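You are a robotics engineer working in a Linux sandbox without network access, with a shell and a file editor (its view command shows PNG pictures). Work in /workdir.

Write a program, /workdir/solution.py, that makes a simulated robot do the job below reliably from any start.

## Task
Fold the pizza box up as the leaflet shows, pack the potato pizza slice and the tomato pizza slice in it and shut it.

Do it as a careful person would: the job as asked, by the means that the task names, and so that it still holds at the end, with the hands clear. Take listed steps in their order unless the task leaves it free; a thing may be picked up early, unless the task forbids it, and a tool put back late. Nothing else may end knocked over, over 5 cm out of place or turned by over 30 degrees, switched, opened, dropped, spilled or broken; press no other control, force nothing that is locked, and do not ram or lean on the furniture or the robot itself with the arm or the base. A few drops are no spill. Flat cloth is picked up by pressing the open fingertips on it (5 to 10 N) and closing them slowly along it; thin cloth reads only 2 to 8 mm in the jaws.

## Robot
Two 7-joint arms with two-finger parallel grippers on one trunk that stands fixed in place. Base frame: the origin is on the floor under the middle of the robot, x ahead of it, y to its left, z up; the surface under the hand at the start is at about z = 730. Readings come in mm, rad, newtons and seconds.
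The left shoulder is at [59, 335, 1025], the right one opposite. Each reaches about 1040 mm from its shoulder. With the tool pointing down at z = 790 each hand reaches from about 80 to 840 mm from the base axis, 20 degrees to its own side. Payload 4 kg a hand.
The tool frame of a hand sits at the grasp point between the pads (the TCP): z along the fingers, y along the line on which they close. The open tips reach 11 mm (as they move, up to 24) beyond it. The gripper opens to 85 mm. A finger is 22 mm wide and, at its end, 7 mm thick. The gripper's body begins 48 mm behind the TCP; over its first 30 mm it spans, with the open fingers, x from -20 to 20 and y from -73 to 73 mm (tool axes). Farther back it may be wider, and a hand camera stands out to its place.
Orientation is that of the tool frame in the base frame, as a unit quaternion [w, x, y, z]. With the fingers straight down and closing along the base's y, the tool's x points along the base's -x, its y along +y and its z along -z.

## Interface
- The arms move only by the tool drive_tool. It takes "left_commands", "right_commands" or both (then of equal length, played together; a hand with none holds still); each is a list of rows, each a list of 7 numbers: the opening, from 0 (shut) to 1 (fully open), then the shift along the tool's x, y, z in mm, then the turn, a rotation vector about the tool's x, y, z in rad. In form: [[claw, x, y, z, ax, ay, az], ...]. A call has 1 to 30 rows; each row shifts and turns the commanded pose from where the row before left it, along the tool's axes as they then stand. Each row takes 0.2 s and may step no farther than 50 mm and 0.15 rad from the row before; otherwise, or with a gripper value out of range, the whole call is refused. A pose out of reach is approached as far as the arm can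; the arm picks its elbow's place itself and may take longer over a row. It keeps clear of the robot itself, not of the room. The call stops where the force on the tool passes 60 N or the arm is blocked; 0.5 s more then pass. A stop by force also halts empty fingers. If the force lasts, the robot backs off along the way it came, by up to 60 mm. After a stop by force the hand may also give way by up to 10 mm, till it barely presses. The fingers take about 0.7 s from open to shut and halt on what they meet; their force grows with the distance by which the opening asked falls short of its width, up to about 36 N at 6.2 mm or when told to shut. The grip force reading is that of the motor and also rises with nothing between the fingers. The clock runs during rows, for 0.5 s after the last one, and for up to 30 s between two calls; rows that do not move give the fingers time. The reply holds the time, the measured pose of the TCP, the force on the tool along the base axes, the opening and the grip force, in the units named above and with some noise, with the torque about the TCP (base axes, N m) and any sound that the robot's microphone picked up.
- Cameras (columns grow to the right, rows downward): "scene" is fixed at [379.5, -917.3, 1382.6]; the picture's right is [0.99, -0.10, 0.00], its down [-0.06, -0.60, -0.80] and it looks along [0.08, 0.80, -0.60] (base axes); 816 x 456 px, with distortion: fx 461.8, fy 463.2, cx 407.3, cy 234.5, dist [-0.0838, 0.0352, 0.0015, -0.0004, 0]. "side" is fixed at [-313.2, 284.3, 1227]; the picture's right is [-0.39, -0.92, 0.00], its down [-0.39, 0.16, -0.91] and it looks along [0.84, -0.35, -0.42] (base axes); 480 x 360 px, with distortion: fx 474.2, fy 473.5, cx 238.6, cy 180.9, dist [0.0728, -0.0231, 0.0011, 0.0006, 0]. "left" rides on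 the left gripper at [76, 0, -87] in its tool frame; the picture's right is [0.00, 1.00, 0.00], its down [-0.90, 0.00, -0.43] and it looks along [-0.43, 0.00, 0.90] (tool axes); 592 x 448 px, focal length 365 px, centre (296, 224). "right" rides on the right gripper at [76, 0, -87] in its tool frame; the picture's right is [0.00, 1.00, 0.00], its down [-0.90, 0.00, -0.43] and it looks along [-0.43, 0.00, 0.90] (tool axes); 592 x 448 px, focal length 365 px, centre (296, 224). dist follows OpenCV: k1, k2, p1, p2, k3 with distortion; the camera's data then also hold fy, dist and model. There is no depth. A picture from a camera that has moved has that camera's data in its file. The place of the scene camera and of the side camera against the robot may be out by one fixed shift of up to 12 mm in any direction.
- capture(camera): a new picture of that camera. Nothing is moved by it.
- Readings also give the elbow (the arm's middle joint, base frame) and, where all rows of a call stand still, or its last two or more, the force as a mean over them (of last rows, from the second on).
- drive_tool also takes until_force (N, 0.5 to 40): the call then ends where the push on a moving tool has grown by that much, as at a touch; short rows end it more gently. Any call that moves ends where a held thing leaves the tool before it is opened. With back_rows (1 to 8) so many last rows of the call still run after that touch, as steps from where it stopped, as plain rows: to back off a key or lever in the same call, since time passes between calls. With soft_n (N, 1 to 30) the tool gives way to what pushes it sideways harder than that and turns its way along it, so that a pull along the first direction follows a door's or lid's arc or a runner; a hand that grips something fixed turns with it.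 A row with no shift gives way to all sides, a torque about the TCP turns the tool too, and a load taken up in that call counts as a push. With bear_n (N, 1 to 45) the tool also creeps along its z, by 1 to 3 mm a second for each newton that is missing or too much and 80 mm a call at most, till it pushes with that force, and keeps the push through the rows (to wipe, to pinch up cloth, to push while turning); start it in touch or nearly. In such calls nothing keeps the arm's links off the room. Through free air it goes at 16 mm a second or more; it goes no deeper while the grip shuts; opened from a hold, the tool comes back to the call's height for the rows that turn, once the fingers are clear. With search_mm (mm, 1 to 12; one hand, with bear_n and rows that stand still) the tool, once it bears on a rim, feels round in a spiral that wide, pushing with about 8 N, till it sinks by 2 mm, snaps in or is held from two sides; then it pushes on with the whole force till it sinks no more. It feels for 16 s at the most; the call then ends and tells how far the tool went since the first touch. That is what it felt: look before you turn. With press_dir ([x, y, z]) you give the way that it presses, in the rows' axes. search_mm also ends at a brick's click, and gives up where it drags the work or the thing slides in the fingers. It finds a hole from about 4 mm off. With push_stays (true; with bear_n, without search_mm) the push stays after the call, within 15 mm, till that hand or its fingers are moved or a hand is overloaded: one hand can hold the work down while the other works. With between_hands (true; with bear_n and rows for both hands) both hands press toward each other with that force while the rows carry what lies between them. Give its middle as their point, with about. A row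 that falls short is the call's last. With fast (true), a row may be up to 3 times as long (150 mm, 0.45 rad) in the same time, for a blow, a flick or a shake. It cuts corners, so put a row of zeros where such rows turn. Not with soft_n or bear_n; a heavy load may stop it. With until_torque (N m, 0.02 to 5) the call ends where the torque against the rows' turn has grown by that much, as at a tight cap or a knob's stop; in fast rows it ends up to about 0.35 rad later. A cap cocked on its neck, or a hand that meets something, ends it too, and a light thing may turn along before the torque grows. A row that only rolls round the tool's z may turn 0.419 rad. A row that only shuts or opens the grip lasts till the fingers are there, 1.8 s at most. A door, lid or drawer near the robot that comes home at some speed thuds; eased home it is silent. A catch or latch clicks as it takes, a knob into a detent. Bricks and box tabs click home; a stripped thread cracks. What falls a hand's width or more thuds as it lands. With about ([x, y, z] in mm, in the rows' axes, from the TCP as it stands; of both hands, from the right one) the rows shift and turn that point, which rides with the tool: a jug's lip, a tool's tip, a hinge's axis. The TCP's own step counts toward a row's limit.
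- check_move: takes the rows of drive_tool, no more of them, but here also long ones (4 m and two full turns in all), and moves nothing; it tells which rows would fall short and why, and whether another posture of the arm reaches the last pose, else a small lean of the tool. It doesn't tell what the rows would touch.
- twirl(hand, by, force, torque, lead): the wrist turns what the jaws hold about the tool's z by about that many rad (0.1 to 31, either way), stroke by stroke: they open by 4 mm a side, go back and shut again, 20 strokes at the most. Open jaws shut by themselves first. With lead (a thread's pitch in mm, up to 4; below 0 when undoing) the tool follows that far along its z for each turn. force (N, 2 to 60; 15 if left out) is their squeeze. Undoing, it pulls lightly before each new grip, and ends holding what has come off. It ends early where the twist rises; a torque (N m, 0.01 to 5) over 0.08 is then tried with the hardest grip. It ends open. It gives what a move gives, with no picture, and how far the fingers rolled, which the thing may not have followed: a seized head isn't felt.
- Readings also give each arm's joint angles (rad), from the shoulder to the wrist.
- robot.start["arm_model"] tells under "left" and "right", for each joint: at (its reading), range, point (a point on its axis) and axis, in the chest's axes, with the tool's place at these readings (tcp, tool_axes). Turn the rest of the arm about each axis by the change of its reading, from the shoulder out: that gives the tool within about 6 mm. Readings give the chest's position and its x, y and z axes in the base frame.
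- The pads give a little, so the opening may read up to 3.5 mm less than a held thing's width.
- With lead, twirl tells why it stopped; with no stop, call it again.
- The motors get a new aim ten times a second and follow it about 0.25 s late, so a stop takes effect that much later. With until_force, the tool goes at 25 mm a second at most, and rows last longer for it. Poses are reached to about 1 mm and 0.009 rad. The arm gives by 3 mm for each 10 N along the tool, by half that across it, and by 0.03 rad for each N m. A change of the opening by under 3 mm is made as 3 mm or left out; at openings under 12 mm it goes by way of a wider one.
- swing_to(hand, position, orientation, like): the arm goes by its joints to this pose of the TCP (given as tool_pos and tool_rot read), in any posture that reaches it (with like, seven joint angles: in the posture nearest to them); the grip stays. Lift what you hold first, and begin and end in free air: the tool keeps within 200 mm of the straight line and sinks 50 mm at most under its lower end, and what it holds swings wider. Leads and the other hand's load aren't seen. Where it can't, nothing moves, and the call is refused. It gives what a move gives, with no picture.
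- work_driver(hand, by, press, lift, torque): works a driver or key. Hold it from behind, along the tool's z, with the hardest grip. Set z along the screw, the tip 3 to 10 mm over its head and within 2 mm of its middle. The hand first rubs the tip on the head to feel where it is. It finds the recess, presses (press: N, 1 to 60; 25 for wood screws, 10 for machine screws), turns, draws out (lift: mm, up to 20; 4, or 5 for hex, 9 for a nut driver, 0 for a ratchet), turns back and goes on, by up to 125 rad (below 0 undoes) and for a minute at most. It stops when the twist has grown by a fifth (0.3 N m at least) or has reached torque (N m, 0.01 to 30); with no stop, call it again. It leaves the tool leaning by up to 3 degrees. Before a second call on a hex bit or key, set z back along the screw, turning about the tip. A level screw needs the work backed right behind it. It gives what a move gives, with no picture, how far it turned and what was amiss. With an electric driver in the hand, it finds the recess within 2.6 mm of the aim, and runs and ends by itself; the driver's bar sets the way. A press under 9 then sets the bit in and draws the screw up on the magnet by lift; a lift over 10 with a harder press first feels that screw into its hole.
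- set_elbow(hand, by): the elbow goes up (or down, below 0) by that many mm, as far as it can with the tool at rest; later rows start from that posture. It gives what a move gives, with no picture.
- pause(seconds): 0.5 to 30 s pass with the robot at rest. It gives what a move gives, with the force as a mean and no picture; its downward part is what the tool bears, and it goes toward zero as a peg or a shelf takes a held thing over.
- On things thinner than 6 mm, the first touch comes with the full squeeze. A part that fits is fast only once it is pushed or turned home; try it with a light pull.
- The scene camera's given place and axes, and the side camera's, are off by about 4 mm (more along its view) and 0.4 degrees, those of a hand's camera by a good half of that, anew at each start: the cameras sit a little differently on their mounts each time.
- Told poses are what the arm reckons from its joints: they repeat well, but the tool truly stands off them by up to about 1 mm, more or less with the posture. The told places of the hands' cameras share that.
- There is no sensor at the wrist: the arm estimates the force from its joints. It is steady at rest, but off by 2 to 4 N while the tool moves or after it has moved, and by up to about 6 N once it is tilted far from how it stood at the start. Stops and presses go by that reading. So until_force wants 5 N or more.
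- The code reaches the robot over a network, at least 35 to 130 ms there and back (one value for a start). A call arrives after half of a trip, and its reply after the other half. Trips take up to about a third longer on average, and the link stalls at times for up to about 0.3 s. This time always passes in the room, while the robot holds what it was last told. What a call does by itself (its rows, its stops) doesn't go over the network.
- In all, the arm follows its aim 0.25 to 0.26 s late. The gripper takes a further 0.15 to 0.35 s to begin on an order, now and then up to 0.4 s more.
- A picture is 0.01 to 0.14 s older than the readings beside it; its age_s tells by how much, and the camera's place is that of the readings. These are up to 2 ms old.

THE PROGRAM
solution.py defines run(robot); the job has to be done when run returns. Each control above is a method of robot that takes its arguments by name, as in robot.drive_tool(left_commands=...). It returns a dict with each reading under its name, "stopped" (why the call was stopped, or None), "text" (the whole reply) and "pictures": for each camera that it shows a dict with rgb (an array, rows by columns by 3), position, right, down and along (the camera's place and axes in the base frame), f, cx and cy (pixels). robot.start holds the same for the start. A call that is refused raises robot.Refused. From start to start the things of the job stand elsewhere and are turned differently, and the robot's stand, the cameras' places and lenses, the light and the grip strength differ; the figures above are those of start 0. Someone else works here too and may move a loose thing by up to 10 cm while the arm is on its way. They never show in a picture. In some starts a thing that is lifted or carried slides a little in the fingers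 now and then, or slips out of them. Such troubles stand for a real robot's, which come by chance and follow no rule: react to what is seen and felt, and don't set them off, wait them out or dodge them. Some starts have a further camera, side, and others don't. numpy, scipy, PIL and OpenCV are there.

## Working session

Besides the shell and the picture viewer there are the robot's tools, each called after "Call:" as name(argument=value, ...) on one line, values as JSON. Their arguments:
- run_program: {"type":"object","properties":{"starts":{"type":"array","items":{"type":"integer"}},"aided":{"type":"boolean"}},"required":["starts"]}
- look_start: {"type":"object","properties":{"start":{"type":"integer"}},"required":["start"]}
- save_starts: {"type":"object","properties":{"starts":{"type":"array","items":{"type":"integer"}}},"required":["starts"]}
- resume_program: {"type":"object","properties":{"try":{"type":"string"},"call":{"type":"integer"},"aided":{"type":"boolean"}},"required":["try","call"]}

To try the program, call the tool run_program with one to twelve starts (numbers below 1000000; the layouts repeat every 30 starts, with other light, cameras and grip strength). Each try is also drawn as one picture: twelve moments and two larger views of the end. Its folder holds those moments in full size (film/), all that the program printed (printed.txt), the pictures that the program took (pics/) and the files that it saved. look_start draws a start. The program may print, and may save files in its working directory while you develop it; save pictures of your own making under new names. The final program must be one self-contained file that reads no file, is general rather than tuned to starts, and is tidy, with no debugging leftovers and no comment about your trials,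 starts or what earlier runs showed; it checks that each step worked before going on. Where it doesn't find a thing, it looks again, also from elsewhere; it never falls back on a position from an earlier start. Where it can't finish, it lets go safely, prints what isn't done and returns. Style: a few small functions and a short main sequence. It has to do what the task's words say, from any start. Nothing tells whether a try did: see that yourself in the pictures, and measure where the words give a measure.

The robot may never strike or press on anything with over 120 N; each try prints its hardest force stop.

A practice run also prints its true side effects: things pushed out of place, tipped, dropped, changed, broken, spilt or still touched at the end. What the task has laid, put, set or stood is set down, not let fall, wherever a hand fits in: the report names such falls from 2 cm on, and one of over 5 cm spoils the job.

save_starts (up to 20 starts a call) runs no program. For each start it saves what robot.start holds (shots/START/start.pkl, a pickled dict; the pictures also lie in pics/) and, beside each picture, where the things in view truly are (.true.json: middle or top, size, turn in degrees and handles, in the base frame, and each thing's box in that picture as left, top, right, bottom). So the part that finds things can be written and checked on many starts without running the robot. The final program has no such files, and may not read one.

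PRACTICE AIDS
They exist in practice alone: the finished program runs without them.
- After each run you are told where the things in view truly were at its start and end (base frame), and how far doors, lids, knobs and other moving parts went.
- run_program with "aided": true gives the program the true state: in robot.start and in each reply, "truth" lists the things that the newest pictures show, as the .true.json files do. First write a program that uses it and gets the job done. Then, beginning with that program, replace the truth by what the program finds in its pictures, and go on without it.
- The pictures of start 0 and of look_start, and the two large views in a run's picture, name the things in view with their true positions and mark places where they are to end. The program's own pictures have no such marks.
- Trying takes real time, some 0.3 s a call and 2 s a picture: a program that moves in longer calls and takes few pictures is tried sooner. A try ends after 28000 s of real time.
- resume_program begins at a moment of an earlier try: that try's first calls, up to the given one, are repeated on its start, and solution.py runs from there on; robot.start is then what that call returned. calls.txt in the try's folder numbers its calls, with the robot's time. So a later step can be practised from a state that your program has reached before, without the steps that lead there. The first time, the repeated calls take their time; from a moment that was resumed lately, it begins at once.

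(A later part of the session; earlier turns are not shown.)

```bash
cd /workdir && sed -n 420,860p solution.py
```

```text
    def pose(self, hand):
        w, x, y, z = self.reading[hand + "_tool_rot"]
        return (vec(*self.reading[hand + "_tool_pos"]) + vec(*self.mount[hand][6:], 0),
                Rotation.from_quat([x, y, z, w]).as_matrix())

    def width(self, hand):
        return self.reading[hand + "_grip_width"]

    def grip(self, hand):
        return self.reading[hand + "_gripper_force"]

    def force(self, hand):
        return vec(*self.reading[hand + "_contact_force"])

    def lag(self, hand):
        """How far the hand is held back from where it was sent."""
        return self.pose(hand)[0] - self.aim[hand][0]

    def check_arrived(self, hand, what):
        if np.linalg.norm(self.lag(hand)) > 16:
            raise Blocked(what)

    def note(self, reply):
        self.reading.update(reply)
        self.heard += "".join(re.findall("heard.*", reply["text"]))

    def sync(self, hand, loaded=False):
        """Take the hand's aim from its measured pose."""
        position, axes = self.pose(hand)
        if loaded and np.linalg.norm(self.force(hand)) > 7:
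            position = position - GIVE * self.force(hand)
        self.aim[hand] = (position, axes, self.aim[hand][2])

    def play(self, rows):
        """Play both hands' rows together; the number of the row at which they ended early, or 0."""
        self.pressing -= set(rows)
        count = max(map(len, rows.values()))
        rows = {hand: own + [own[-1][:1] + [0.0] * 6] * (count - len(own))
                for hand, own in rows.items()}
        for first in range(0, count, 30):
            self.note(self.robot.drive_tool(
                **{hand + "_commands": own[first:first + 30] for hand, own in rows.items()}))
            if self.reading["stopped"] or "out of reach" in self.reading["text"]:
                row = re.search(r"row (\d+)", self.reading["text"])
                return first + (int(row.group(1)) if row else 1)
        return 0

    def move(self, paths, step=40.0, carrying=False):
        """Lead the hands through their waypoints; one that is out of reach is left out."""
        for _ in range(8):
            rows, ends = {hand: [] for hand in paths}, {hand: [] for hand in paths}
            for hand, path in paths.items():
                for waypoint in path:
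                    rows[hand] += rows_between(self.aim[hand], waypoint, step)
                    ends[hand].append(len(rows[hand]))
                    self.aim[hand] = waypoint
            row = self.play(rows)
            if not row:
                return
            held = {hand: [self.aim[hand]] for hand in END if hand not in self.pressing}
            for hand in held:
                self.sync(hand, loaded=True)
            reason, text = self.reading["stopped"], self.reading["text"]
            if reason and (carrying or "left the tool" not in reason):
                raise Blocked(reason)
            for hand, path in paths.items():
                held[hand] = [point for point, end in zip(path, ends[hand]) if end >= row] or path[-1:]
                if hand + " hand out of reach" in text:
                    held[hand] = held[hand][1:] or [self.aim[hand]]
            paths = held
        raise Blocked("the hands do not get through")

    def travel(self, paths, step=40.0):
        """A move that ends in free air."""
        self.move(paths, step)
        for hand in paths:
            self.sync(hand)

    def press(self, hand, force, slant):
        """Bear down with the shut fingers, and go on doing so until this hand is moved."""
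        direction = (slant - Z) / np.linalg.norm(slant - Z) @ self.aim[hand][1]
        self.note(self.robot.drive_tool(**{hand + "_commands": [[0.0] * 7] * 7}, bear_n=force,
                                        push_stays=True, press_dir=direction.tolist()))
        self.sync(hand, loaded=True)
        if "limit" in (self.reading["stopped"] or ""):
            raise Blocked(self.reading["stopped"])
        self.pressing.add(hand)

    def wait(self, seconds):
        self.note(self.robot.pause(seconds=seconds))

    def look(self, hand):
        picture = self.robot.capture(camera=hand)["pictures"][hand]
        return View(picture, self.mount[hand], self.width(hand))


# ---------------------------------------------------------------- looking and making room

POSTURE = {L: [-0.1, 0.3, -0.6, 1.45, 0.2, 1.45, 2.6], R: [-0.55, 0.4, -1.1, 1.5, 0.35, 1.45, 2.6]}
SHOULDER = {L: vec(59, 335, 1025), R: vec(59, -335, 1025)}


def sweeps(hands):
    """Sets of views of the whole table from high up, each set from other places."""
    table = Box(470, -90, 180)
    for spread in (260, 200, 310):
        views = []
        hands.travel({hand: [(vec(*position[:2], max(position[2], 1060)), axes, 0)]
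                      for hand, (position, axes, _) in hands.aim.items()})
        for hand in END:
            position = table.at((0, END[hand] * spread, 326), upright(0))[0]
            with suppress(hands.robot.Refused):
                hands.note(hands.robot.swing_to(hand=hand, position=position.tolist(),
                                                orientation=[0, 0, 1, 0], like=POSTURE[hand]))
            hands.sync(hand)
        for azimuth in (0, 90, 180, 270):
            hands.travel({hand: [table.at((0, END[hand] * spread, 326), upright(-END[hand] * azimuth))]
                          for hand in END})
            views += [hands.look(hand) for hand in END]
        yield views


def fit_mounts(hands, box, views):
    """Fit the box's place together with how the cameras sit on their mounts."""
    box = fit_box(box, views, {"x": 10, "y": 10, "yaw": 5}, calibrate=True)
    for hand in END:
        hands.sync(hand)
    return box


def survey(hands):
    """Search the table for the flat blank; the box and the views that show it."""
    for views in sweeps(hands):
        box = find_box(Box(0, 0, 0), views, range(0, 360, 4))
        if misfit(box, views) < 0.15:
            return fit_mounts(hands, box, views), views
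    raise Trouble("the box is nowhere to be seen")


def go_to_view(hands, box):
    """Take both hands up over the box's two ends, their wrists unwound."""
    lid_up = box["back"] + box["lid"] > 15
    paths = {}
    for hand, tip in (L, (0, -110, 200)), (R, (0, 200, 370) if lid_up else (0, 130, 200)):
        position, axes, width = hands.aim[hand]
        wound = wrap(END[hand] * (box["yaw"] - azimuth_of(axes)) - 135) + 135
        paths[hand] = [(position + up * Z, axes, width) for up in (15, 25, 60) if position[2] < TABLE + 60]
        paths[hand] += [box.at(tip, upright(-END[hand] * angle))
                        for angle in (90, 180, 270) if angle == 270 or wound < angle - 30]
    hands.travel(paths)


def inspect(hands, box, guesses=({},)):
    """Look at the box and fit its place and folds; search the table if it is not there."""
    wide_views = sweeps(hands)
    for limit in 0.06, 0.1, 0.15, 0.2:
        go_to_view(hands, box.changed(guesses[0]))
        views = [hands.look(hand) for hand in END]
        seen = best_fit(box, views, guesses)
        if misfit(seen, views) < limit:
            return seen
        views = next(wide_views, views)
        seen = min((best_fit(find_box(box.changed(guess), views), views, [guess]) for guess in guesses),
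                   key=partial(misfit, views=views))
        if misfit(seen, views) < 0.3:
            box = box.moved(*seen.place())
    raise Trouble("the box does not look as it should")


def calibrate(hands, box):
    """Fit the cameras' mounts to views of the flat blank from three sides."""
    views = []
    for quarter in (2, 1, 0):
        hands.travel({hand: [box.at((0, y, 190), upright(90 * END[hand] * (1 + part)))
                             for part in ((1, 2) if quarter == 2 else (quarter,))]
                      for hand, y in ((L, -140), (R, 170))})
        views += [hands.look(hand) for hand in END]
    return fit_mounts(hands, box, views)


# For each stage: the wrists' outermost places, and the room (x, y, radius) that the hands need.
TRAY_STAGE = ([(L, (50, -25, 340)), (L, (-80, -120, 340)), (L, (0, -110, 530)),
               (R, (70, 183, 345)), (R, (80, 120, 340)), (R, (-213, -30, 336))],
              [(0, -215, 55), (147, -25, 22), (-147, 25, 30), (-125, 126, 30), (-125, -126, 30)])
LID_STAGE = ([(L, (-37, -58, 330)), (L, (0, -110, 530)), (R, (237, 390, 390)),
              (R, (-265, 425, 420)), (R, (0, 590, 300))],
             [(0, -100, 40), (0, 370, 25), (-124, 250, 40)])


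def placed_points(places, points):
    """Box points for many places (x, y, yaw) of the box at once, as base-frame (x, y)."""
    cosine, sine = cs(places[:, 2:])
    x, y = np.array(points, float).T[:2]
    return np.dstack([places[:, :1] + cosine * x - sine * y, places[:, 1:2] + sine * x + cosine * y])


def plan_place(box, free, stage):
    """The best place for this stage that the box can be slid to in a straight line."""
    wrists, rooms = stage
    passable = free.copy()
    passable[:np.argmax(free.sum(axis=1) > 120) + 2] = 1  # the box may overhang the near edge
    rim = edge_points(box.moved(0, 0, 0))[0][::3]

    def clearance(places, points, cells=free):
        room = cv2.distanceTransform(cells, cv2.DIST_L2, 5) * CELL
        return sample(room, map_cells(placed_points(places, points)))

    now = box.place()
    places = np.vstack([now, np.mgrid[360:521:10, -340:-19:10, 150:211:5].reshape(3, -1).T])
    places[:, 2] = now[2] + wrap(places[:, 2] - now[2])
    cost = np.maximum(0, 18 - clearance(places, rim).min(axis=1)) ** 2 * 4
    cost += np.sum(np.maximum(0, np.array(rooms)[:, 2] - clearance(places, rooms)) ** 2, axis=1) * 4
    for hand, wrist in wrists:
        flat = np.linalg.norm(placed_points(places, [wrist])[:, 0] - SHOULDER[hand][:2], axis=1)
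        reach = np.hypot(flat, TABLE + wrist[2] - SHOULDER[hand][2])
        cost += np.maximum(0, np.maximum(280 - reach, reach - 690)) ** 2
    cost += 1.5 * wrap(places[:, 2] - 176) ** 2
    cost[1:] += 150 + 0.5 * np.linalg.norm((places[1:] - now) * (1, 1, 4), axis=1)
    least = min(clearance(places[:1], rim, passable).min(), 10) - 2
    return next(place for place in places[np.argsort(cost)]
                if clearance(np.linspace(now, place, 12), rim, passable).min() >= least)


def slide(hands, box, place):
    """Press on floor and lid and slide the box over the table."""
    def fingers(box, up):
        return {L: box.at((0, -35, up + 3), leant(L, 20)), R: box.at((-45, 215, up), leant(R))}

    def paths(stages):
        return {hand: [fingers(*stage)[hand] for stage in stages] for hand in END}

    target = box.moved(*place)
    hands.travel(paths([(box, 110), (box, 7)]))
    hands.move(paths([(box, -2.5)]), 4)
    count = int(np.linalg.norm((place - box.place()) * (1, 1, 4)) / 10) + 2
    hands.move(paths([(box.moved(*on), -2.5) for on in np.linspace(box.place(), place, count)]), 15)
    hands.move({hand: [(position - hands.lag(hand) * (1, 1, 0), axes, width)]
                for hand, (position, axes, width) in hands.aim.items()}, 5)
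    hands.travel(paths([(target, 2), (target, 8), (target, 90)]))
    return target


def make_room(hands, box, free, stage):
    """Slide the box to where this stage is best done; it lags behind the fingers, so repeat."""
    place = plan_place(box, free, stage)
    for leeway in 7, 7, 12, 18, 24:
        goal = vec(*place[:2], box["yaw"] + wrap(place[2] - box["yaw"]))
        if np.all(np.abs(goal - box.place()) < leeway * vec(1, 1, 0.5)):
            break
        try:
            box = slide(hands, box, goal)
        except Blocked:
            back_off(hands)
        box = inspect(hands, box)
    return box


# ---------------------------------------------------------------- folding

def anchor(hands, box, hand, y, lean=30, force=26, slant=(0, 0, 0)):
    """Hold the floor down with one hand's shut fingers, leant away from the other hand.

    A slant to the press sets the arm against the push that is to come.
    """
    def at(up):
        return box.at((0, y, up), leant(hand, lean))

    hands.travel({hand: [at(90), at(13)]})
    hands.move({hand: [at(2)]}, 5)
    hands.press(hand, force, box.frame()[1] @ slant)


def edge_finger(box, hinge, outward, azimuth):
    """Waypoints for the side of the shut fingers, by its distance out from a hinge and its height."""
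    axes = upright(azimuth)
    return lambda out, up: box.at(vec(*hinge, 0) + out * outward + up * Z, axes, 0, -11 * outward @ axes)


def pry(hands, hand, finger, length, force, angles):
    """Press the fingers on a flat panel's edge with this force and lift the edge by friction."""
    outward = finger(1, 0)[0] - finger(0, 0)[0]
    idle = hands.force(hand)
    preload = 0.6 * force
    hands.move({hand: [finger(length + 8, -1.5)] * 3 + [finger(length - preload, -1.5)]}, 4.5)
    hands.move({hand: [finger(length - preload, 2.5)]}, 2.5)
    preload += np.clip(GIVE * (force - (hands.force(hand) - idle) @ outward), -2, 0.25 * force)
    hands.move({hand: [finger(*((length - preload * min(1, 1.5 - angle / 60)) * cs(angle) + (0, 1)))
                       for angle in angles]}, 12)


def lift_wall(hands, hand, finger, length):
    """Give a short flat panel a first bend, so that its edge stays off the table."""
    hands.travel({hand: [finger(length + 10, 80), finger(length + 10, 4)]})
    pry(hands, hand, finger, length, {L: 22, R: 17}[hand], (3, 3, *range(6, 43, 3), 47, 52, 57))
    hands.travel({hand: [finger(length - 4, 28), finger(length + 14, 22)]}, 15)


def push_over(hands, hand, finger, length, top):
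    """Push a bent panel over with a finger; it springs back to a good half of top."""
    def arc(angles, radius, drop):
        return [finger(*(radius * cs(angle) - (0, drop))) for angle in angles]

    hands.travel({hand: [finger(length + 14, 22)]})
    hands.move({hand: [finger(length + 12, 1), finger(length + 1, 1)]
                + arc((16, 24, 32, 42, 55), length - 5, 5)
                + arc((70, 85, 100, 115, 130, 142) + (top,) * 4, length - 10, 2)}, 15)
    hands.travel({hand: arc((130, 100, 75), length - 6, 0)
                  + [finger(30, 45), finger(30, 100)]}, 25)


def raise_side(hands, box, sx):
    """Pry a side up in line with the anchoring hand, then push it over beside that hand."""
    hand = L if sx > 0 else R
    azimuths = (180,) if hand == L else (180, 270, 0)
    in_line, beside = (edge_finger(box, (sx * 86.5, y * END[hand]), sx * X, azimuths[-1])
                       for y in (-25, 25))
    anchor(hands, box, OTHER[hand], -25 * END[hand], 35, 35, (0.4 * sx, -0.5 * END[hand], 0))
    hands.travel({hand: [box.at((sx * 140, 25 * END[hand], 150), upright(azimuth))
                         for azimuth in azimuths]})
    if box["side", sx] < 9:
        lift_wall(hands, hand, in_line, 50)
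    push_over(hands, hand, beside, 50, 148)


def fold_ears(hands, box, hand):
    """Sweep ears round with a finger, then squeeze each against its side to set the crease."""
    sy = END[hand]
    anchor(hands, box, OTHER[hand], -30 * sy)
    for sx in (sx for sx in (1, -1) if box["ear", sx, sy] < 55):
        def at(out, along, width=0, up=23):
            return box.at((sx * (86.5 + out), sy * (88.3 + along), up),
                          upright(90 * sy, 10 * sy, -sx * max(out, 0) / 4), width)

        hands.travel({hand: [at(40, 38, 0, 85), at(40, 38)]})
        hands.move({hand: [at(10, 40), at(-8, 38), at(-22, 30), at(-20, 24, 25), at(-10, 18, 50),
                           at(-7, 12, 60), at(-7, -28, 60), at(-7, -28, 60)]
                    + [at(-7, -28, 16)] * 10}, 12)
        hands.travel({hand: [at(-7, -28, 60)] * 4 + [at(-7, -5, 60, 35), at(-7, 10, 60, 80)]}, 20)


def crease_inner_wall(hands, box):
    """Bend the inner wall up, which gives the fingers a hold on the front wall."""
    def on_top(up, along=0):
        return box.at((0, -146 + along, up), leant(R, 42), 0, (11, 0, 0))

    finger = edge_finger(box, (0, -148), -Y, 270)
    hands.travel({L: [finger(90, 170)]})
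    if box["inner"] < 9:
        hands.travel({R: [on_top(110, 40), on_top(70), on_top(8)]})
        hands.move({R: [on_top(-1)]}, 4.5)
        hands.press(R, 36, box.frame()[1] @ (0, -0.2, 0))
        lift_wall(hands, L, finger, 47.8)
        hands.travel({R: [on_top(20, 10), on_top(90, 40)]})
    anchor(hands, box, R, 35)
    push_over(hands, L, finger, 47.8, 153)


def front_finger(box, point, width, lean):
    """The left hand's outer fingertip at a point given outward and up from the front crease."""
    return box.at((0, -91.5 - point[0], point[1]), upright(0, -lean), width, (0, width / 2, 0))


def behind_front(angle, radius=43):
    return vec(0, CARD / 2) + radius * cs(angle) + CARD / 2 * cs(angle - 90)


def raise_front_wall(hands, box):
    """Wedge a finger under the front wall and bring the wall upright between the open jaws."""
    def at(point, width, lean):
        return front_finger(box, point, width, lean)

    hands.travel({L: [box.at((0, -170, 170), upright(azimuth)) for azimuth in (180, 90)]
                  + [at((95, 110), 60, 10), at((95, 35), 60, 35)]})
    anchor(hands, box, R, 35)
    if box["front"] < 15:
        hands.travel({L: [at((80, 20), 60, 40), at((66, 6), 60, 40)]}, 25)
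        hands.move({L: [at(54 * cs(6), 60, 40)]}, 5)
        hands.move({L: [at(54 * cs(angle), 61, 40) for angle in (12, 18, 25, 32, 40, 50, 60, 68)]
                    + [at(56 * cs(angle), 65, 40) for angle in (50, 35)]}, 15)
    hands.move({L: [at((68, 25), 70, 40), at((56, 12), 70, 40)]
                + [at(behind_front(angle), width, lean) for angle, width, lean in (
                    (20, 70, 42), (32, 70, 46), (45, 68, 50), (55, 66, 52), (68, 65, 53),
                    (82, 65, 53), (84, 42, 53), (84, 42, 53), (84, 42, 53), (84, 42, 53))]}, 15)


def roll_inner_wall(hands, box):
    """Roll the inner wall down over the ears, while the right hand holds the sides upright."""
    def jaws(front, outer_radius, inner, inner_radius):
        outer = behind_front(front + 4, outer_radius)
        gap = outer - (behind_front(inner, inner_radius) + 56.5 * cs(front))
        return front_finger(box, outer, np.hypot(*gap), np.degrees(np.arctan2(-gap[1], gap[0])))

    def on_ears(width, up):
        return box.at((0, 90, up), leant(R), width)

    hands.move({L: [jaws(80, 43, 160, 37)] + [jaws(80, 43, 176, 37)] * 3}, 15)
    hands.move({R: [box.at((0, 36, 12), leant(R, 30))]}, 4)
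    hands.travel({R: [box.at((0, 45, 70), leant(R, 20))] + [on_ears(85, 80)] * 3 + [on_ears(85, 68)]})
    hands.move({R: [on_ears(*stage) for stage in (
        (85, 60), (82, 56), (76, 52), (70, 48), (66, 44), (66, 38), (66, 32))]})
    hands.move({L: [jaws(80, 43, angle, 37) for angle in (180, 180, 192, 192)]
                + [jaws(82, 40, 202, 36)] * 2 + [jaws(82, 37, 214, 35)] * 2
                + [front_finger(box, point, width, 0) for point, width in (
                    ((5, 32), 26), ((4, 28), 20), ((2, 24), 12), ((2, 24), 12))]}, 15)
    hands.check_arrived(L, "the inner wall is caught")


def seat_tabs(hands, box):
    """Squeeze the double wall together and press on its top until the tabs click home."""
    def astride(inward, up, width, lean=15):
        return box.at((0, -91.5 + inward, up), upright(0, 0, lean), width)

    def on_top(up, along=-87):
        return box.at((-50, along, up), upright(90, 10, -30))

    hands.heard = ""
    hands.move({L: [astride(6, 30, 20, 0)] * 3 + [astride(8, 22, 20, 5), astride(8, 14, 20)]}, 5)
    hands.move({L: [astride(4, 14, 0)] * 7 + [astride(4, 14, 18)] * 4 + [astride(4, 9, 18)] * 2
                + [astride(3.5, 9, 0)] * 7})
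    hands.travel({R: [box.at((0, 90, 80), leant(R), 66), on_top(90, 20), on_top(85), on_top(68)]}, 25)
    for up, width in ((54, 0), (46, 0), (39, 0), (39, 8), *((37, 0), (37, 8)) * 3,
                      (52, 0), (52, 9), (44, 9), (36, 9), *((36, 0), (36, 7)) * 2):
        if "click" not in hands.heard:
            hands.move({L: [astride(3.5, 9, width)] * 6, R: [on_top(up)]}, 2)
    hands.move({L: [astride(3.5, 9, 70)] * 6})
    hands.travel({R: [on_top(90), box.at((-20, 60, 150), leant(R, 10))]}, 20)
    hands.travel({L: [astride(3.5, 100, 70, 5)]})


def on_lid(back, lid, along, off=0.0):
    """A point along the lid from its crease and off its inner face, as (y, z) of the box."""
    return (vec(91.5, CARD / 2) + 50.5 * cs(back) + along * cs(back + lid)
            + off * cs(back + lid + 90))


def raise_back_wall(hands, box):
    """Pry the lid up, take it by its flap and swing the back wall up against the ears."""
    def under(point, width):
        return box.at((0, 142 + point[0], point[1]), upright(180, 50), width, (0, width / 2, 0))

    def swung(angle, width=0, radius=238):
```

```bash
cd /workdir && sed -n 860,1220p solution.py
```

```text
    def swung(angle, width=0, radius=238):
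        return box.at((0, *(vec(91.5, CARD / 2) + radius * cs(angle))),
                      upright(180, np.clip(84 - angle, -16, 45)), width, (0, width / 2, 0))

    finger = edge_finger(box, (0, 142), Y, 90)
    hands.travel({R: [finger(225, 200)]})
    anchor(hands, box, L, 25, 33)
    if box["back"] + box["lid"] < 7:
        hands.travel({R: [finger(225, 4)]})
        pry(hands, R, finger, 215, 7.5, (0.5, 1, 2, 4, *range(7, 46, 3)))
        hands.travel({R: [finger(*(213 * cs(35))), finger(*(222 * cs(25))), finger(240, 90)]}, 25)
    hands.travel({R: [box.at((0, 380, 130), upright(135, 25), 85), under((250, 60), 85),
                      under((225, 10), 85)]}, 25)
    hands.move({R: [under((195, 10), 85)] + [under(193 * cs(angle), 85) for angle in (10, 18, 26, 32)]
                + [under(193 * cs(32), width) for width in (70, 56, 42, 28, 14) + (0,) * 6]}, 25)
    if hands.width(R) > 1:
        hands.move({R: [swung(angle) for angle in (30, *range(40, 101, 10), 106) + (110,) * 12]}, 20)
        hands.move({R: [swung(100), swung(98, 40), swung(95, 80)]
                    + [swung(angle, 80) for angle in (95, 85, 75, 65, 55)]}, 30)
    hands.travel({R: [swung(55, 80, 310)]}, 30)


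def fold_wing(hands, box, sx):
    """Pinch a wing from the lid's free end, twist it far over and let the crease settle."""
    along, normal = (vec(0, *cs(box["back"] + box["lid"] + angle)) for angle in (0, 90))
    crease = vec(sx * 82, *on_lid(box["back"], box["lid"], 134))
    start = box["wing", sx]

    def at(angle, width, away=0):
        radial = cs(angle) @ [sx * X, normal]
        wrist = cs(22) @ [along, radial]
        return box.at(crease + 31 * radial + away * wrist, pointing(-wrist, radial), width)

    hands.travel({R: [box.at((0, 250, 330), upright(azimuth), 70) for azimuth in (180, 270)]
                  + [at(75, 70, 90), at(max(start, 30), 70, 48), at(start, 70, 38)]})
    anchor(hands, box, L, 40, 33, 24)
    hands.move({R: [at(start, 70)] + [at(start, 0)] * 7}, 25)
    hands.move({R: [at(angle, 0) for angle in np.linspace(start, 148, 21)]})
    hands.wait(10)
    hands.move({R: [at(angle, 0) for angle in np.linspace(148, 88, 9)] + [at(88, 30)] * 4})
    hands.travel({R: [at(88, 30, 110)]})


def fold_flap(hands, box):
    """Pinch the flap and twist it over, the lid giving way so that the wrist stays in reach."""
    def at(angle, width, radius=14, give=0.0):
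        back, lid = box["back"] - 18 * give, box["lid"] - 6 * give
        point = on_lid(back, lid, 173) + radius * cs(back + lid + angle)
        return box.at((0, *point), upright(180, 90 - back - lid - angle), width)

    start = box["flap"]
    hands.travel({R: [box.at((0, 260, 330), upright(135), 70), at(start, 70, 80)]})
    anchor(hands, box, L, 0, 33, 18)
    hands.move({R: [at(start, 70)] + [at(start, 0)] * 7}, 25)
    hands.move({R: [at(start + (110 - start) * part, 0, give=part) for part in np.linspace(0, 1, 13)]
                + [at(110, 0, give=1)] * 10})
    hands.move({R: [at(angle, 0, give=0.3) for angle in (95, 80, 60)] + [at(60, 40, give=0.3)] * 4})
    hands.travel({R: [at(60, 40, 100, 0.3)]})


def pusher(box, point, lean, width=0):
    """The right hand's front fingertip at a point (y, z) of the box."""
    return box.at((0, *point), upright(180, lean), width, (0, -max(width / 2, 6.5), 0))


def straddle(box, lid):
    """The right hand with one finger on the lid and the other behind the back wall."""
    point = on_lid(90, lid, 60, -CARD / 2)
    gap = vec(93.5, 29) - point
    return pusher(box, point, np.degrees(np.arctan2(-gap[1], gap[0])), np.hypot(*gap))


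def rake(box, *point):
    """The inner edge of the left hand's parted fingertips at a point (y, z) of the box."""
    return box.at((0, *point), leant(L, 25), 40, (-11, 0, 0))


def lower_lid(hands, box):
    """Push the lid forward with the right hand while the left keeps the box from sliding."""
    push = partial(pusher, box)
    start = box["back"], box["lid"], 160
    hands.travel({L: [rake(box, -105, 110), rake(box, -105, 42)],
                  R: [box.at((0, 310, 300), upright(135)), push((320, 190), 25),
                      push(on_lid(*start, -30), 35)]})
    hands.move({L: [rake(box, -93.5, 42)], R: [push(on_lid(*start, -8), 35)]}, 15)
    stages = (45, 20, 160), (60, 24, 150), (75, 28, 130), (85, 35, 100), (88, 48, 75), (90, 60, 60)
    hands.move({R: [push(on_lid(*stage, -CARD / 2), 35) for stage in stages]}, 10)
    hands.check_arrived(R, "the lid is caught")
    point = on_lid(*stages[-1], -CARD / 2)
    hands.move({R: [push(point, 25, width) for width in (0, 20, 40, 60, 80)]
                + [push(point, 35, 80), push(point, 44, 80), straddle(box, 60)]})
    hands.move({R: [straddle(box, 66)]}, 5)


def tuck_flap(hands, box):
    """The left hand steers the flap in behind the front wall as the right brings the lid down."""
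    def lid_angle():
        (position, axes), width = hands.pose(R), hands.width(R)
        origin, frame = box.frame()
        _, y, z = (position + axes @ (0, -width / 2, tip_reach(width)) - origin) @ frame
        return np.degrees(np.arctan2(91.5 - y, z - 53.1))

    def on_flap(lid, flap):
        heading = 90 + lid + flap
        return rake(box, *(on_lid(90, lid, 173) + 24 * cs(heading) + CARD / 2 * cs(heading - 90)))

    hands.travel({L: [rake(box, -128, 45), rake(box, -128, 145)]})
    hands.move({L: [on_flap(lid_angle(), flap) for flap in np.linspace(box["flap"] - 15, 108, 6)]}, 8)
    for aim in range(69, 97, 3):
        if lid_angle() < 82:
            hands.move({L: [on_flap(min(lid_angle() + 3, 79), 108)], R: [straddle(box, aim)]}, 15)
    hands.travel({L: [rake(box, -125, 64), rake(box, -125, 115)]}, 15)


def shut_lid(hands, box):
    """Bring the lid down with its flap inside, unless it is so already, and press it home."""
    if box["lid"] < 68:
        lower_lid(hands, box)
        tuck_flap(hands, box)
    hands.travel({L: [rake(box, -55, 125), rake(box, -55, 80)]})
    hands.move({L: [rake(box, -55, 55)]}, 3)
    if box["lid"] < 68:
        hands.travel({R: [pusher(box, (32, 75), 25, 80), pusher(box, (50, 150), 25, 80)]}, 15)
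    hands.travel({L: [rake(box, -55, 66), rake(box, -55, 130)]}, 12)


# ---------------------------------------------------------------- seeing the slices

SLICE = vec(130, 52)
TOPPING = vec(116, 48)
ON_TABLE, ON_BOARD = 22.0, 34.0  # heights of a slice's topping
FINE = 2.0
PATCH = 80.0
SURE = 0.42  # the least score that counts as a match of a slice's pattern


def grid(middle, top, radius, heading=0.0):
    """A square grid of base-frame points at this height over the table."""
    steps = np.arange(-radius, radius + 1, FINE)
    offsets = np.dstack(np.meshgrid(steps, steps, [0.0], indexing="ij"))
    return vec(*middle, TABLE + top) + offsets @ turn(Z, heading).T


def oblong(size):
    return (np.abs(grid((0, 0), 0, PATCH)[..., :2]) <= size / 2).all(axis=2)


def sauce(view, points, least=2.0):
    return sample((view.red > least).astype(np.float32), view.project(points))


def potato(view, points):
    """One for pale yellow, minus one for the darker board round it."""
    dim = view.green < 0.65 * cv2.dilate(view.green, np.ones((25, 25)))
    pale = (view.red > 0.3) & (view.red < 1.3) & (view.blue < 0) & ~dim
    board = (view.red > 1.3) | (dim & (view.red > 0.3))
    return sample(pale - board.astype(np.float32), view.project(points))


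def detail(view, points):
    """The fine pattern of light and dark, whatever the lighting."""
    scale = view.focal / max(view.camera()[0][2] - points[0, 0, 2], 50)
    shade = sample(cv2.GaussianBlur(np.log(view.green + 10), (0, 0), scale), view.project(points))
    return np.tanh((shade - cv2.GaussianBlur(shade, (0, 0), 2.5)) / 0.06)


def from_above(views, feature, points):
    clear = [sample(view.clear.astype(np.float32), view.project(points)) for view in views]
    return (sum(part * feature(view, points) for part, view in zip(clear, views))
            / np.maximum(sum(clear), 1))


def match(views, stencils, middle, radius, tops=(ON_BOARD,)):
    """The best score near middle of a stencil for each feature, and its (x, y, top, heading)."""
    best = (-np.inf, None)
    for top in tops:
        points = grid(middle, top, radius)
        images = [from_above(views, feature, points) for feature in stencils]
        for heading in range(0, 360, 3):
            spin = cv2.getRotationMatrix2D((PATCH / FINE,) * 2, heading, 1)
            score = sum(cv2.filter2D(image, -1, cv2.warpAffine(stencil, spin, stencil.shape),
                                     borderType=cv2.BORDER_CONSTANT)
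                        for image, stencil in zip(images, stencils.values()))
            cell = np.unravel_index(score.argmax(), score.shape)
            if score[cell] > best[0]:
                best = (score[cell], vec(*points[cell][:2], top, heading))
    return best


def pattern_at(view, place):
    """The stencil for the detail of the slice that a view shows at this place."""
    pattern = from_above([view], detail, grid(place[:2], place[2], PATCH, place[3]))
    pattern = (pattern - pattern[oblong(SLICE).any(axis=1)].mean(axis=0)) * oblong(SLICE - 2)
    return pattern / (np.sum(pattern ** 2) + 1)


class Slice:
    """A slice, found on the board by its colour and known by its pattern from then on.

    redness tells how much a reddish top speaks for or against this slice.
    """

    def __init__(self, views, colour, redness, middle, radius):
        inside, band = oblong(TOPPING), oblong(TOPPING + 20) & ~oblong(TOPPING)
        outline = {colour: inside / inside.sum() - band / band.sum()}
        middle = match(views, outline, middle, radius)[1][:2]
        (self.score, self.place), view = max(
            ((match([view], outline, middle, 90), view) for view in views), key=lambda found: found[0][0])
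        self.stencils = {detail: pattern_at(view, self.place),
                         partial(sauce, least=1.75): redness * inside / inside.sum()}
        self.in_hand, self.slid = None, 0.0

    def find(self, views, radius, tops=np.arange(ON_TABLE, 80, 12)):
        score, place = match(views, self.stencils, self.place[:2], radius, tops)
        if score > SURE:
            self.place = place
        return score > SURE

    def corners(self, box):
        """The corners of its top in the box frame."""
        origin, frame = box.frame()
        outline = np.array([(*(SLICE / 2 * (a, b)), 0) for a in (1, -1) for b in (1, -1)])
        return (outline @ turn(Z, self.place[3]).T + self.place[:3] + TABLE * Z - origin) @ frame


def find_slices(hands, views):
    """The potato slice and the tomato slice, which lie side by side on their board."""
    for views in chain([views], sweeps(hands)):
        red = Slice(views, sauce, 0.3, (500, 0), 600)
        yellow = Slice(views, potato, -1.5, red.place[:2], 160)
        if red.score > 0.3 and yellow.score > 0.8:
            return yellow, red
    raise Trouble("the slices are nowhere to be seen")


# ---------------------------------------------------------------- packing

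ROOMY = 68.0  # an opening that clears a slice
LOOSE = 57.0  # an opening just wider than a slice
SNUG = 47.5  # an opening that holds a slice and leaves no dent
BITE = 19.0  # how far the fingertips reach down a slice's sides
CARRY = 70.0


def over(point, azimuth, up, width):
    """The left hand's fingertips over a point, the wrist leant a little to the camera's side."""
    return Box(*point[:2], azimuth).at((0, 0, up), upright(0, 0, 10), width)


def facing(heading):
    """The azimuth along a slice that keeps the left wrist well inside its range."""
    return 300 + (heading - 300) % 180


def held_place(hands):
    """The place (x, y, top, heading) of a slice that the left hand holds as it took it."""
    position, axes = hands.pose(L)
    return vec(*(position + tip_reach(SNUG) * axes[:, 2] + (BITE - TABLE) * Z), azimuth_of(axes))


def holding(hands, piece):
    """Whether the slice is seen or felt between the fingers; notes how far it has slid down."""
    held = held_place(hands)
    score, place = match([hands.look(L)], piece.in_hand, held[:2], 90, held[2] - np.arange(0, 17, 2))
    if score > SURE:
        piece.slid = held[2] - place[2]
    return score > SURE or hands.grip(L) > 1.3


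def locate(hands, piece):
    """Look for a slice from above where it was last known to be, else all over the table."""
    def from_near(up):
        hands.travel({L: [over(piece.place, facing(piece.place[3]), up, ROOMY)]})
        return piece.find([hands.look(L)], 240)

    if not (from_near(190) or from_near(140)
            or any(piece.find(views, 600, (ON_TABLE, ON_BOARD)) and (from_near(230) or from_near(160))
                   for views in sweeps(hands))):
        raise Trouble("a slice is nowhere to be seen")


def pick(hands, piece):
    """Close in on a slice, see that it is still there, and lift it; whether it is held well."""
    expected, azimuth = piece.place, facing(piece.place[3])
    hands.travel({L: [over(expected, azimuth, up, ROOMY) for up in (130, expected[2] + 26)]})
    if not piece.find([hands.look(L)], 110) or np.linalg.norm((piece.place - expected)[:2]) > 20:
        return False
    piece.place[3] = azimuth + wrap(piece.place[3] - azimuth, 180)
    top, at = piece.place[2], partial(over, piece.place, piece.place[3])
    hands.move({L: [at(top + 12, ROOMY), at(top - BITE, ROOMY)]}, 12)
    for width in LOOSE, SNUG:
        hands.move({L: [at(top - BITE, width)] * 5})
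    piece.in_hand, piece.slid = {detail: pattern_at(hands.look(L), held_place(hands))}, 0.0
    hands.travel({L: [at(up, SNUG) for up in (top, max(CARRY, top + 10))]}, 15)
    return holding(hands, piece) and piece.slid < 5


def set_down(hands, piece):
    """Lower the held slice to its place, let go of it and lift the hand."""
    top, at = piece.place[2], partial(over, piece.place, piece.place[3])
    hands.travel({L: [at(max(CARRY, top + 10), SNUG)]}, 25)
    for up in [top + 8] + [top - BITE + 1] * 4:
        with suppress(Blocked):
            hands.move({L: [at(up + piece.slid, SNUG)]}, 8, carrying=True)
            if up < top:
                break
        if not holding(hands, piece):
            break
    position, axes, _ = hands.aim[L]
    hands.travel({L: [(position, axes, LOOSE)] * 3 + [at(CARRY, LOOSE), at(130, LOOSE)]}, 20)


def watch(hands, box):
    """The box as the right hand's camera shows it now, or None."""
    views = [hands.look(R)]
    for guess in (lambda: box, lambda: find_box(box, views)):
        seen = best_fit(guess(), views, [{}])
        if misfit(seen, views) < 0.07:
            return box if np.linalg.norm((seen.place() - box.place()) * (1, 1, 2)) < 8 else seen
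    return None


def carry(hands, box, piece, side):
    """Bring the held slice to its half of the box, following the box if it has been moved."""
    for _ in range(3):
        slot, azimuth = placed_points(box.place()[None], [(35 * side, 3)])[0, 0], box["yaw"] + 270
        hands.travel({L: [over(slot, azimuth, CARRY, SNUG)]}, 25)
        seen = watch(hands, box)
        if seen is box:
            piece.place = vec(*slot, CARD + ON_TABLE, azimuth)
            return
        box = seen or box


def lies_in(box, piece, side):
    """Whether a slice lies flat in its half of the box, clear of where the lid's edges go."""
    corners = piece.corners(box) * (side, 1, 1)
    return np.all(corners > (-4, -78, 0)) and np.all(corners < (78, 88, 40))


def pack(hands, box, piece, side):
    for _ in range(8):
        locate(hands, piece)
        if lies_in(box, piece, side):
            return box
        try:
            if pick(hands, piece):
                carry(hands, box, piece, side)
        except Blocked:
            back_off(hands)
        if piece.in_hand and holding(hands, piece):
            set_down(hands, piece)
        piece.in_hand = None
        box = inspect(hands, box)
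    raise Trouble("a slice does not stay in the box")


# ---------------------------------------------------------------- the job

def back_off(hands):
    """Loosen any pinch and lift both hands straight up."""
```

Call:
run_program(starts=[155,127,128,129,130,131,132,133,134,135,136,137])

```text
start 155: the program ran to its end; ended at 642 s after 296 calls; force stops 0; side effects: none; picture: runs/083_start155/film.png
truly, at the start (base frame, mm): pizza box middle [438.0, -254.0, 731.0], turned 144.0 degrees; potato pizza slice middle [558.0, 90.0, 754.0], turned -56.0 degrees; pizza box inside top [437.0, -255.0, 733.0], turned 144.0 degrees; tomato pizza slice middle [606.0, 14.0, 754.0], turned -61.0 degrees; pizza box left side middle [529.0, -319.0, 731.0], turned to -0.0 degrees (shut 90.0, open 0.0); pizza box left back ear middle [461.0, -413.0, 731.0], turned to 0.0 degrees (shut 90.0, open 0.0); pizza box back wall middle [370.0, -349.0, 731.0], turned to -0.0 degrees (shut 90.0, open 0.0); pizza box left front ear middle [597.0, -223.0, 731.0], turned to -0.0 degrees (shut 90.0, open 0.0); small serving board middle [582.0, 52.0, 736.0], turned -58.0 degrees; pizza box front wall middle [506.0, -159.0, 731.0], turned to -0.0 degrees (shut 90.0, open 0.0); pizza box wall top middle [522.0, -136.0, 731.0], turned to -0.0 degrees (shut 90.0, open 0.0); pizza box left lid wing middle [386.0, -502.0, 731.0], turned to 0.0 degrees (shut 90.0, open 0.0); pizza box right side middle [347.0, -189.0, 731.0], turned to 0.0 degrees (shut 90.0, open 0.0); pizza box lid middle [305.0, -440.0, 731.0], turned to 0.0 degrees (shut 90.0, open 0.0); pizza box right back ear middle [279.0, -284.0, 731.0], turned to 0.0 degrees (shut 90.0, open 0.0);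 pizza box inner wall middle [538.0, -113.0, 731.0], turned to 0.0 degrees (shut 90.0, open 0.0)
truly, at the end (base frame, mm): pizza box middle [428.0, -235.0, 731.0], turned 174.0 degrees; potato pizza slice middle [394.0, -234.0, 745.0], turned -6.0 degrees; pizza box inside top [428.0, -236.0, 733.0], turned 174.0 degrees; tomato pizza slice middle [463.0, -241.0, 745.0], turned -6.0 degrees; pizza box wall top middle [437.0, -147.0, 782.0], turned to 87.4 degrees (shut 90.0, open 0.0); pizza box front wall middle [437.0, -143.0, 757.0], turned to 89.5 degrees (shut 90.0, open 0.0); pizza box inner wall middle [437.0, -150.0, 757.0], turned to 92.1 degrees (shut 90.0, open 0.0); pizza box lid flap middle [436.0, -155.0, 755.0], turned to 85.0 degrees (shut 90.0, open 0.0); pizza box left front ear middle [494.0, -153.0, 757.0], turned to 89.6 degrees (shut 90.0, open 0.0); pizza box right front ear middle [380.0, -141.0, 757.0], turned to 89.6 degrees (shut 90.0, open 0.0); pizza box lid middle [427.0, -242.0, 779.0], turned to 94.3 degrees (shut 90.0, open 0.0); pizza box left lid wing middle [510.0, -248.0, 759.0], turned to 87.9 degrees (shut 90.0, open 0.0); pizza box right lid wing middle [345.0, -231.0, 759.0], turned to 87.9 degrees (shut 90.0, open 0.0); pizza box left side middle [514.0, -244.0, 757.0], turned to 89.6 degrees (shut 90.0, open 0.0); pizza box right side middle [342.0, -226.0, 757.0], turned to 89.6 degrees (shut 90.0, open 0.0); pizza box back wall middle [418.0, -327.0, 757.0], turned to 87.6 degrees (shut 90.0, open 0.0)
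truly, parts that move: pizza box left side turns from 90 (shut) to 0 (open) degrees: -0 at the start, -0 to 142.3 on the way, 89.6 at the end; pizza box left back ear turns from 90 (shut) to 0 (open) degrees: 0 at the start, -16 to 162.9 on the way, 89.5 at the end; pizza box back wall turns from 90 (shut) to 0 (open) degrees: -0 at the start, -1.5 to 90.6 on the way, 87.6 at the end; pizza box left front ear turns from 90 (shut) to 0 (open) degrees: -0 at the start, -16 to 163.1 on the way, 89.6 at the end; pizza box front wall turns from 90 (shut) to 0 (open) degrees: -0 at the start, -0.3 to 91.7 on the way, 89.5 at the end; pizza box wall top turns from 90 (shut) to 0 (open) degrees: -0 at the start, -1.2 to 91.1 on the way, 87.4 at the end; pizza box left lid wing turns from 90 (shut) to 0 (open) degrees: 0 at the start, 0 to 146.7 on the way, 87.9 at the end; pizza box right side turns from 90 (shut) to 0 (open) degrees: 0 at the start, 0 to 143 on the way, 89.6 at the end

start 127: the program ran to its end; ended at 650 s after 287 calls; force stops 0; side effects: none; picture: runs/083_start127/film.png
truly, at the start (base frame, mm): pizza box middle [433.0, -268.0, 731.0], turned -163.0 degrees; potato pizza slice middle [592.0, 60.0, 754.0], turned 85.0 degrees; pizza box inside top [434.0, -270.0, 733.0], turned -163.0 degrees; tomato pizza slice middle [603.0, 149.0, 754.0], turned 80.0 degrees; pizza box back wall middle [467.0, -380.0, 731.0], turned to -0.0 degrees (shut 90.0, open 0.0); pizza box lid middle [500.0, -486.0, 731.0], turned to 0.0 degrees (shut 90.0, open 0.0); pizza box right back ear middle [360.0, -411.0, 731.0], turned to 0.0 degrees (shut 90.0, open 0.0); pizza box right lid wing middle [403.0, -519.0, 731.0], turned to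 0.0 degrees (shut 90.0, open 0.0); pizza box left back ear middle [574.0, -347.0, 731.0], turned to 0.0 degrees (shut 90.0, open 0.0); pizza box left lid wing middle [598.0, -460.0, 731.0], turned to 0.0 degrees (shut 90.0, open 0.0); pizza box lid flap middle [530.0, -589.0, 731.0], turned to 0.0 degrees (shut 90.0, open 0.0); pizza box right side middle [327.0, -300.0, 731.0], turned to 0.0 degrees (shut 90.0, open 0.0); pizza box left side middle [540.0, -236.0, 731.0], turned to 0.0 degrees (shut 90.0, open 0.0); pizza box leaflet middle [783.0, -298.0, 863.0], turned -78.0 degrees; pizza box front wall middle [400.0, -156.0, 731.0], turned to -0.0 degrees (shut 90.0, open 0.0); pizza box right front ear middle [293.0, -188.0, 731.0], turned to -0.0 degrees (shut 90.0, open 0.0)
truly, at the end (base frame, mm): pizza box middle [432.0, -180.0, 731.0], turned 179.0 degrees; potato pizza slice middle [397.0, -181.0, 745.0], turned 179.0 degrees; pizza box inside top [432.0, -182.0, 733.0], turned 179.0 degrees; tomato pizza slice middle [467.0, -184.0, 745.0], turned 179.0 degrees; pizza box wall top middle [433.0, -92.0, 782.0], turned to 86.9 degrees (shut 90.0, open 0.0); pizza box front wall middle [433.0, -88.0, 757.0], turned to 89.5 degrees (shut 90.0, open 0.0); pizza box inner wall middle [433.0, -95.0, 757.0], turned to 93.2 degrees (shut 90.0, open 0.0); pizza box lid flap middle [433.0, -100.0, 755.0], turned to 84.3 degrees (shut 90.0, open 0.0); pizza box left front ear middle [491.0, -93.0, 757.0], turned to 89.6 degrees (shut 90.0, open 0.0); pizza box right front ear middle [376.0, -91.0, 757.0], turned to 89.6 degrees (shut 90.0, open 0.0); pizza box lid middle [432.0, -187.0, 779.0], turned to 94.3 degrees (shut 90.0, open 0.0); pizza box left lid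 wing middle [515.0, -186.0, 759.0], turned to 87.9 degrees (shut 90.0, open 0.0); pizza box right lid wing middle [349.0, -183.0, 759.0], turned to 87.9 degrees (shut 90.0, open 0.0); pizza box left side middle [519.0, -181.0, 757.0], turned to 89.6 degrees (shut 90.0, open 0.0); pizza box right side middle [345.0, -179.0, 757.0], turned to 89.6 degrees (shut 90.0, open 0.0); pizza box back wall middle [431.0, -273.0, 757.0], turned to 87.6 degrees (shut 90.0, open 0.0)
truly, parts that move: pizza box back wall turns from 90 (shut) to 0 (open) degrees: -0 at the start, -0.9 to 90.6 on the way, 87.6 at the end; pizza box lid turns from 90 (shut) to 0 (open) degrees: 0 at the start, -0.1 to 94.3 on the way, 94.3 at the end; pizza box right back ear turns from 90 (shut) to 0 (open) degrees: 0 at the start, -13.3 to 162.7 on the way, 89.5 at the end; pizza box right lid wing turns from 90 (shut) to 0 (open) degrees: 0 at the start, 0 to 145.4 on the way, 87.9 at the end; pizza box left back ear turns from 90 (shut) to 0 (open) degrees: 0 at the start, -17.3 to 162.6 on the way, 89.5 at the end; pizza box left lid wing turns from 90 (shut) to 0 (open) degrees: 0 at the start, 0 to 147 on the way, 87.9 at the end; pizza box lid flap turns from 90 (shut) to 0 (open) degrees: 0 at the start, -49.8 to 106 on the way, 84.3 at the end; pizza box right side turns from 90 (shut) to 0 (open) degrees: 0 at the start, 0 to 141.3 on the way, 89.6 at the end

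start 128: the program ran to its end; ended at 600 s after 282 calls; force stops 0; side effects: none; picture: runs/083_start128/film.png
truly, at the start (base frame, mm): pizza box middle [477.0, -117.0, 731.0], turned 177.0 degrees; potato pizza slice middle [441.0, 232.0, 754.0], turned -17.0 degrees; pizza box inside top [477.0, -119.0, 733.0], turned 177.0 degrees; tomato pizza slice middle [526.0, 202.0, 754.0], turned -22.0 degrees; pizza box back wall middle [471.0, -234.0, 731.0], turned to -0.0 degrees (shut 90.0, open 0.0); pizza box left side middle [588.0, -123.0, 731.0], turned to 0.0 degrees (shut 90.0, open 0.0); pizza box left back ear middle [582.0, -239.0, 731.0], turned to 0.0 degrees (shut 90.0, open 0.0); small serving board middle [483.0, 217.0, 736.0], turned -19.0 degrees; pizza box right side middle [365.0, -111.0, 731.0], turned to 0.0 degrees (shut 90.0, open 0.0); pizza box right back ear middle [360.0, -228.0, 731.0], turned to 0.0 degrees (shut 90.0, open 0.0); pizza box inner wall middle [486.0, 56.0, 731.0], turned to 0.0 degrees (shut 90.0, open 0.0); pizza box front wall middle [483.0, 0.0, 731.0], turned to -0.0 degrees (shut 90.0, open 0.0); pizza box lid middle [465.0, -345.0, 731.0], turned to 0.0 degrees (shut 90.0, open 0.0); pizza box left lid wing middle [567.0, -354.0, 731.0], turned to 0.0 degrees (shut 90.0, open 0.0); pizza box left front ear middle [594.0, -5.0, 731.0], turned to -0.0 degrees (shut 90.0, open 0.0); pizza box wall top middle [484.0, 28.0, 731.0], turned to -0.0 degrees (shut 90.0, open 0.0)
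truly, at the end (base frame, mm): pizza box middle [440.0, -172.0, 731.0], turned 177.0 degrees; potato pizza slice middle [406.0, -174.0, 745.0], turned -3.0 degrees; pizza box inside top [440.0, -173.0, 733.0], turned 177.0 degrees; tomato pizza slice middle [476.0, -175.0, 745.0], turned -3.0 degrees; pizza box wall top middle [444.0, -83.0, 782.0], turned to 83.4 degrees (shut 90.0, open 0.0); pizza box inner wall middle [444.0, -87.0, 758.0], turned to 97.0 degrees (shut 90.0, open 0.0); pizza box front wall middle [444.0, -80.0, 757.0], turned to 89.5 degrees (shut 90.0, open 0.0); pizza box lid flap middle [443.0, -91.0, 754.0], turned to 83.7 degrees (shut 90.0, open 0.0); pizza box right front ear middle [386.0, -81.0, 757.0], turned to 89.6 degrees (shut 90.0, open 0.0); pizza box left front ear middle [501.0, -86.0, 757.0], turned to 89.6 degrees (shut 90.0, open 0.0); pizza box lid middle [439.0, -179.0, 778.0], turned to 94.6 degrees (shut 90.0, open 0.0); pizza box right lid wing middle [357.0, -172.0, 759.0], turned to 87.9 degrees (shut 90.0, open 0.0); pizza box left lid wing middle [522.0, -180.0, 759.0], turned to 87.9 degrees (shut 90.0, open 0.0); pizza box right side middle [353.0, -168.0, 757.0], turned to 89.6 degrees (shut 90.0, open 0.0); pizza box left side middle [526.0, -176.0, 757.0], turned to 89.6 degrees (shut 90.0, open 0.0); pizza box back wall middle [435.0, -264.0, 757.0], turned to 87.6 degrees (shut 90.0, open 0.0)
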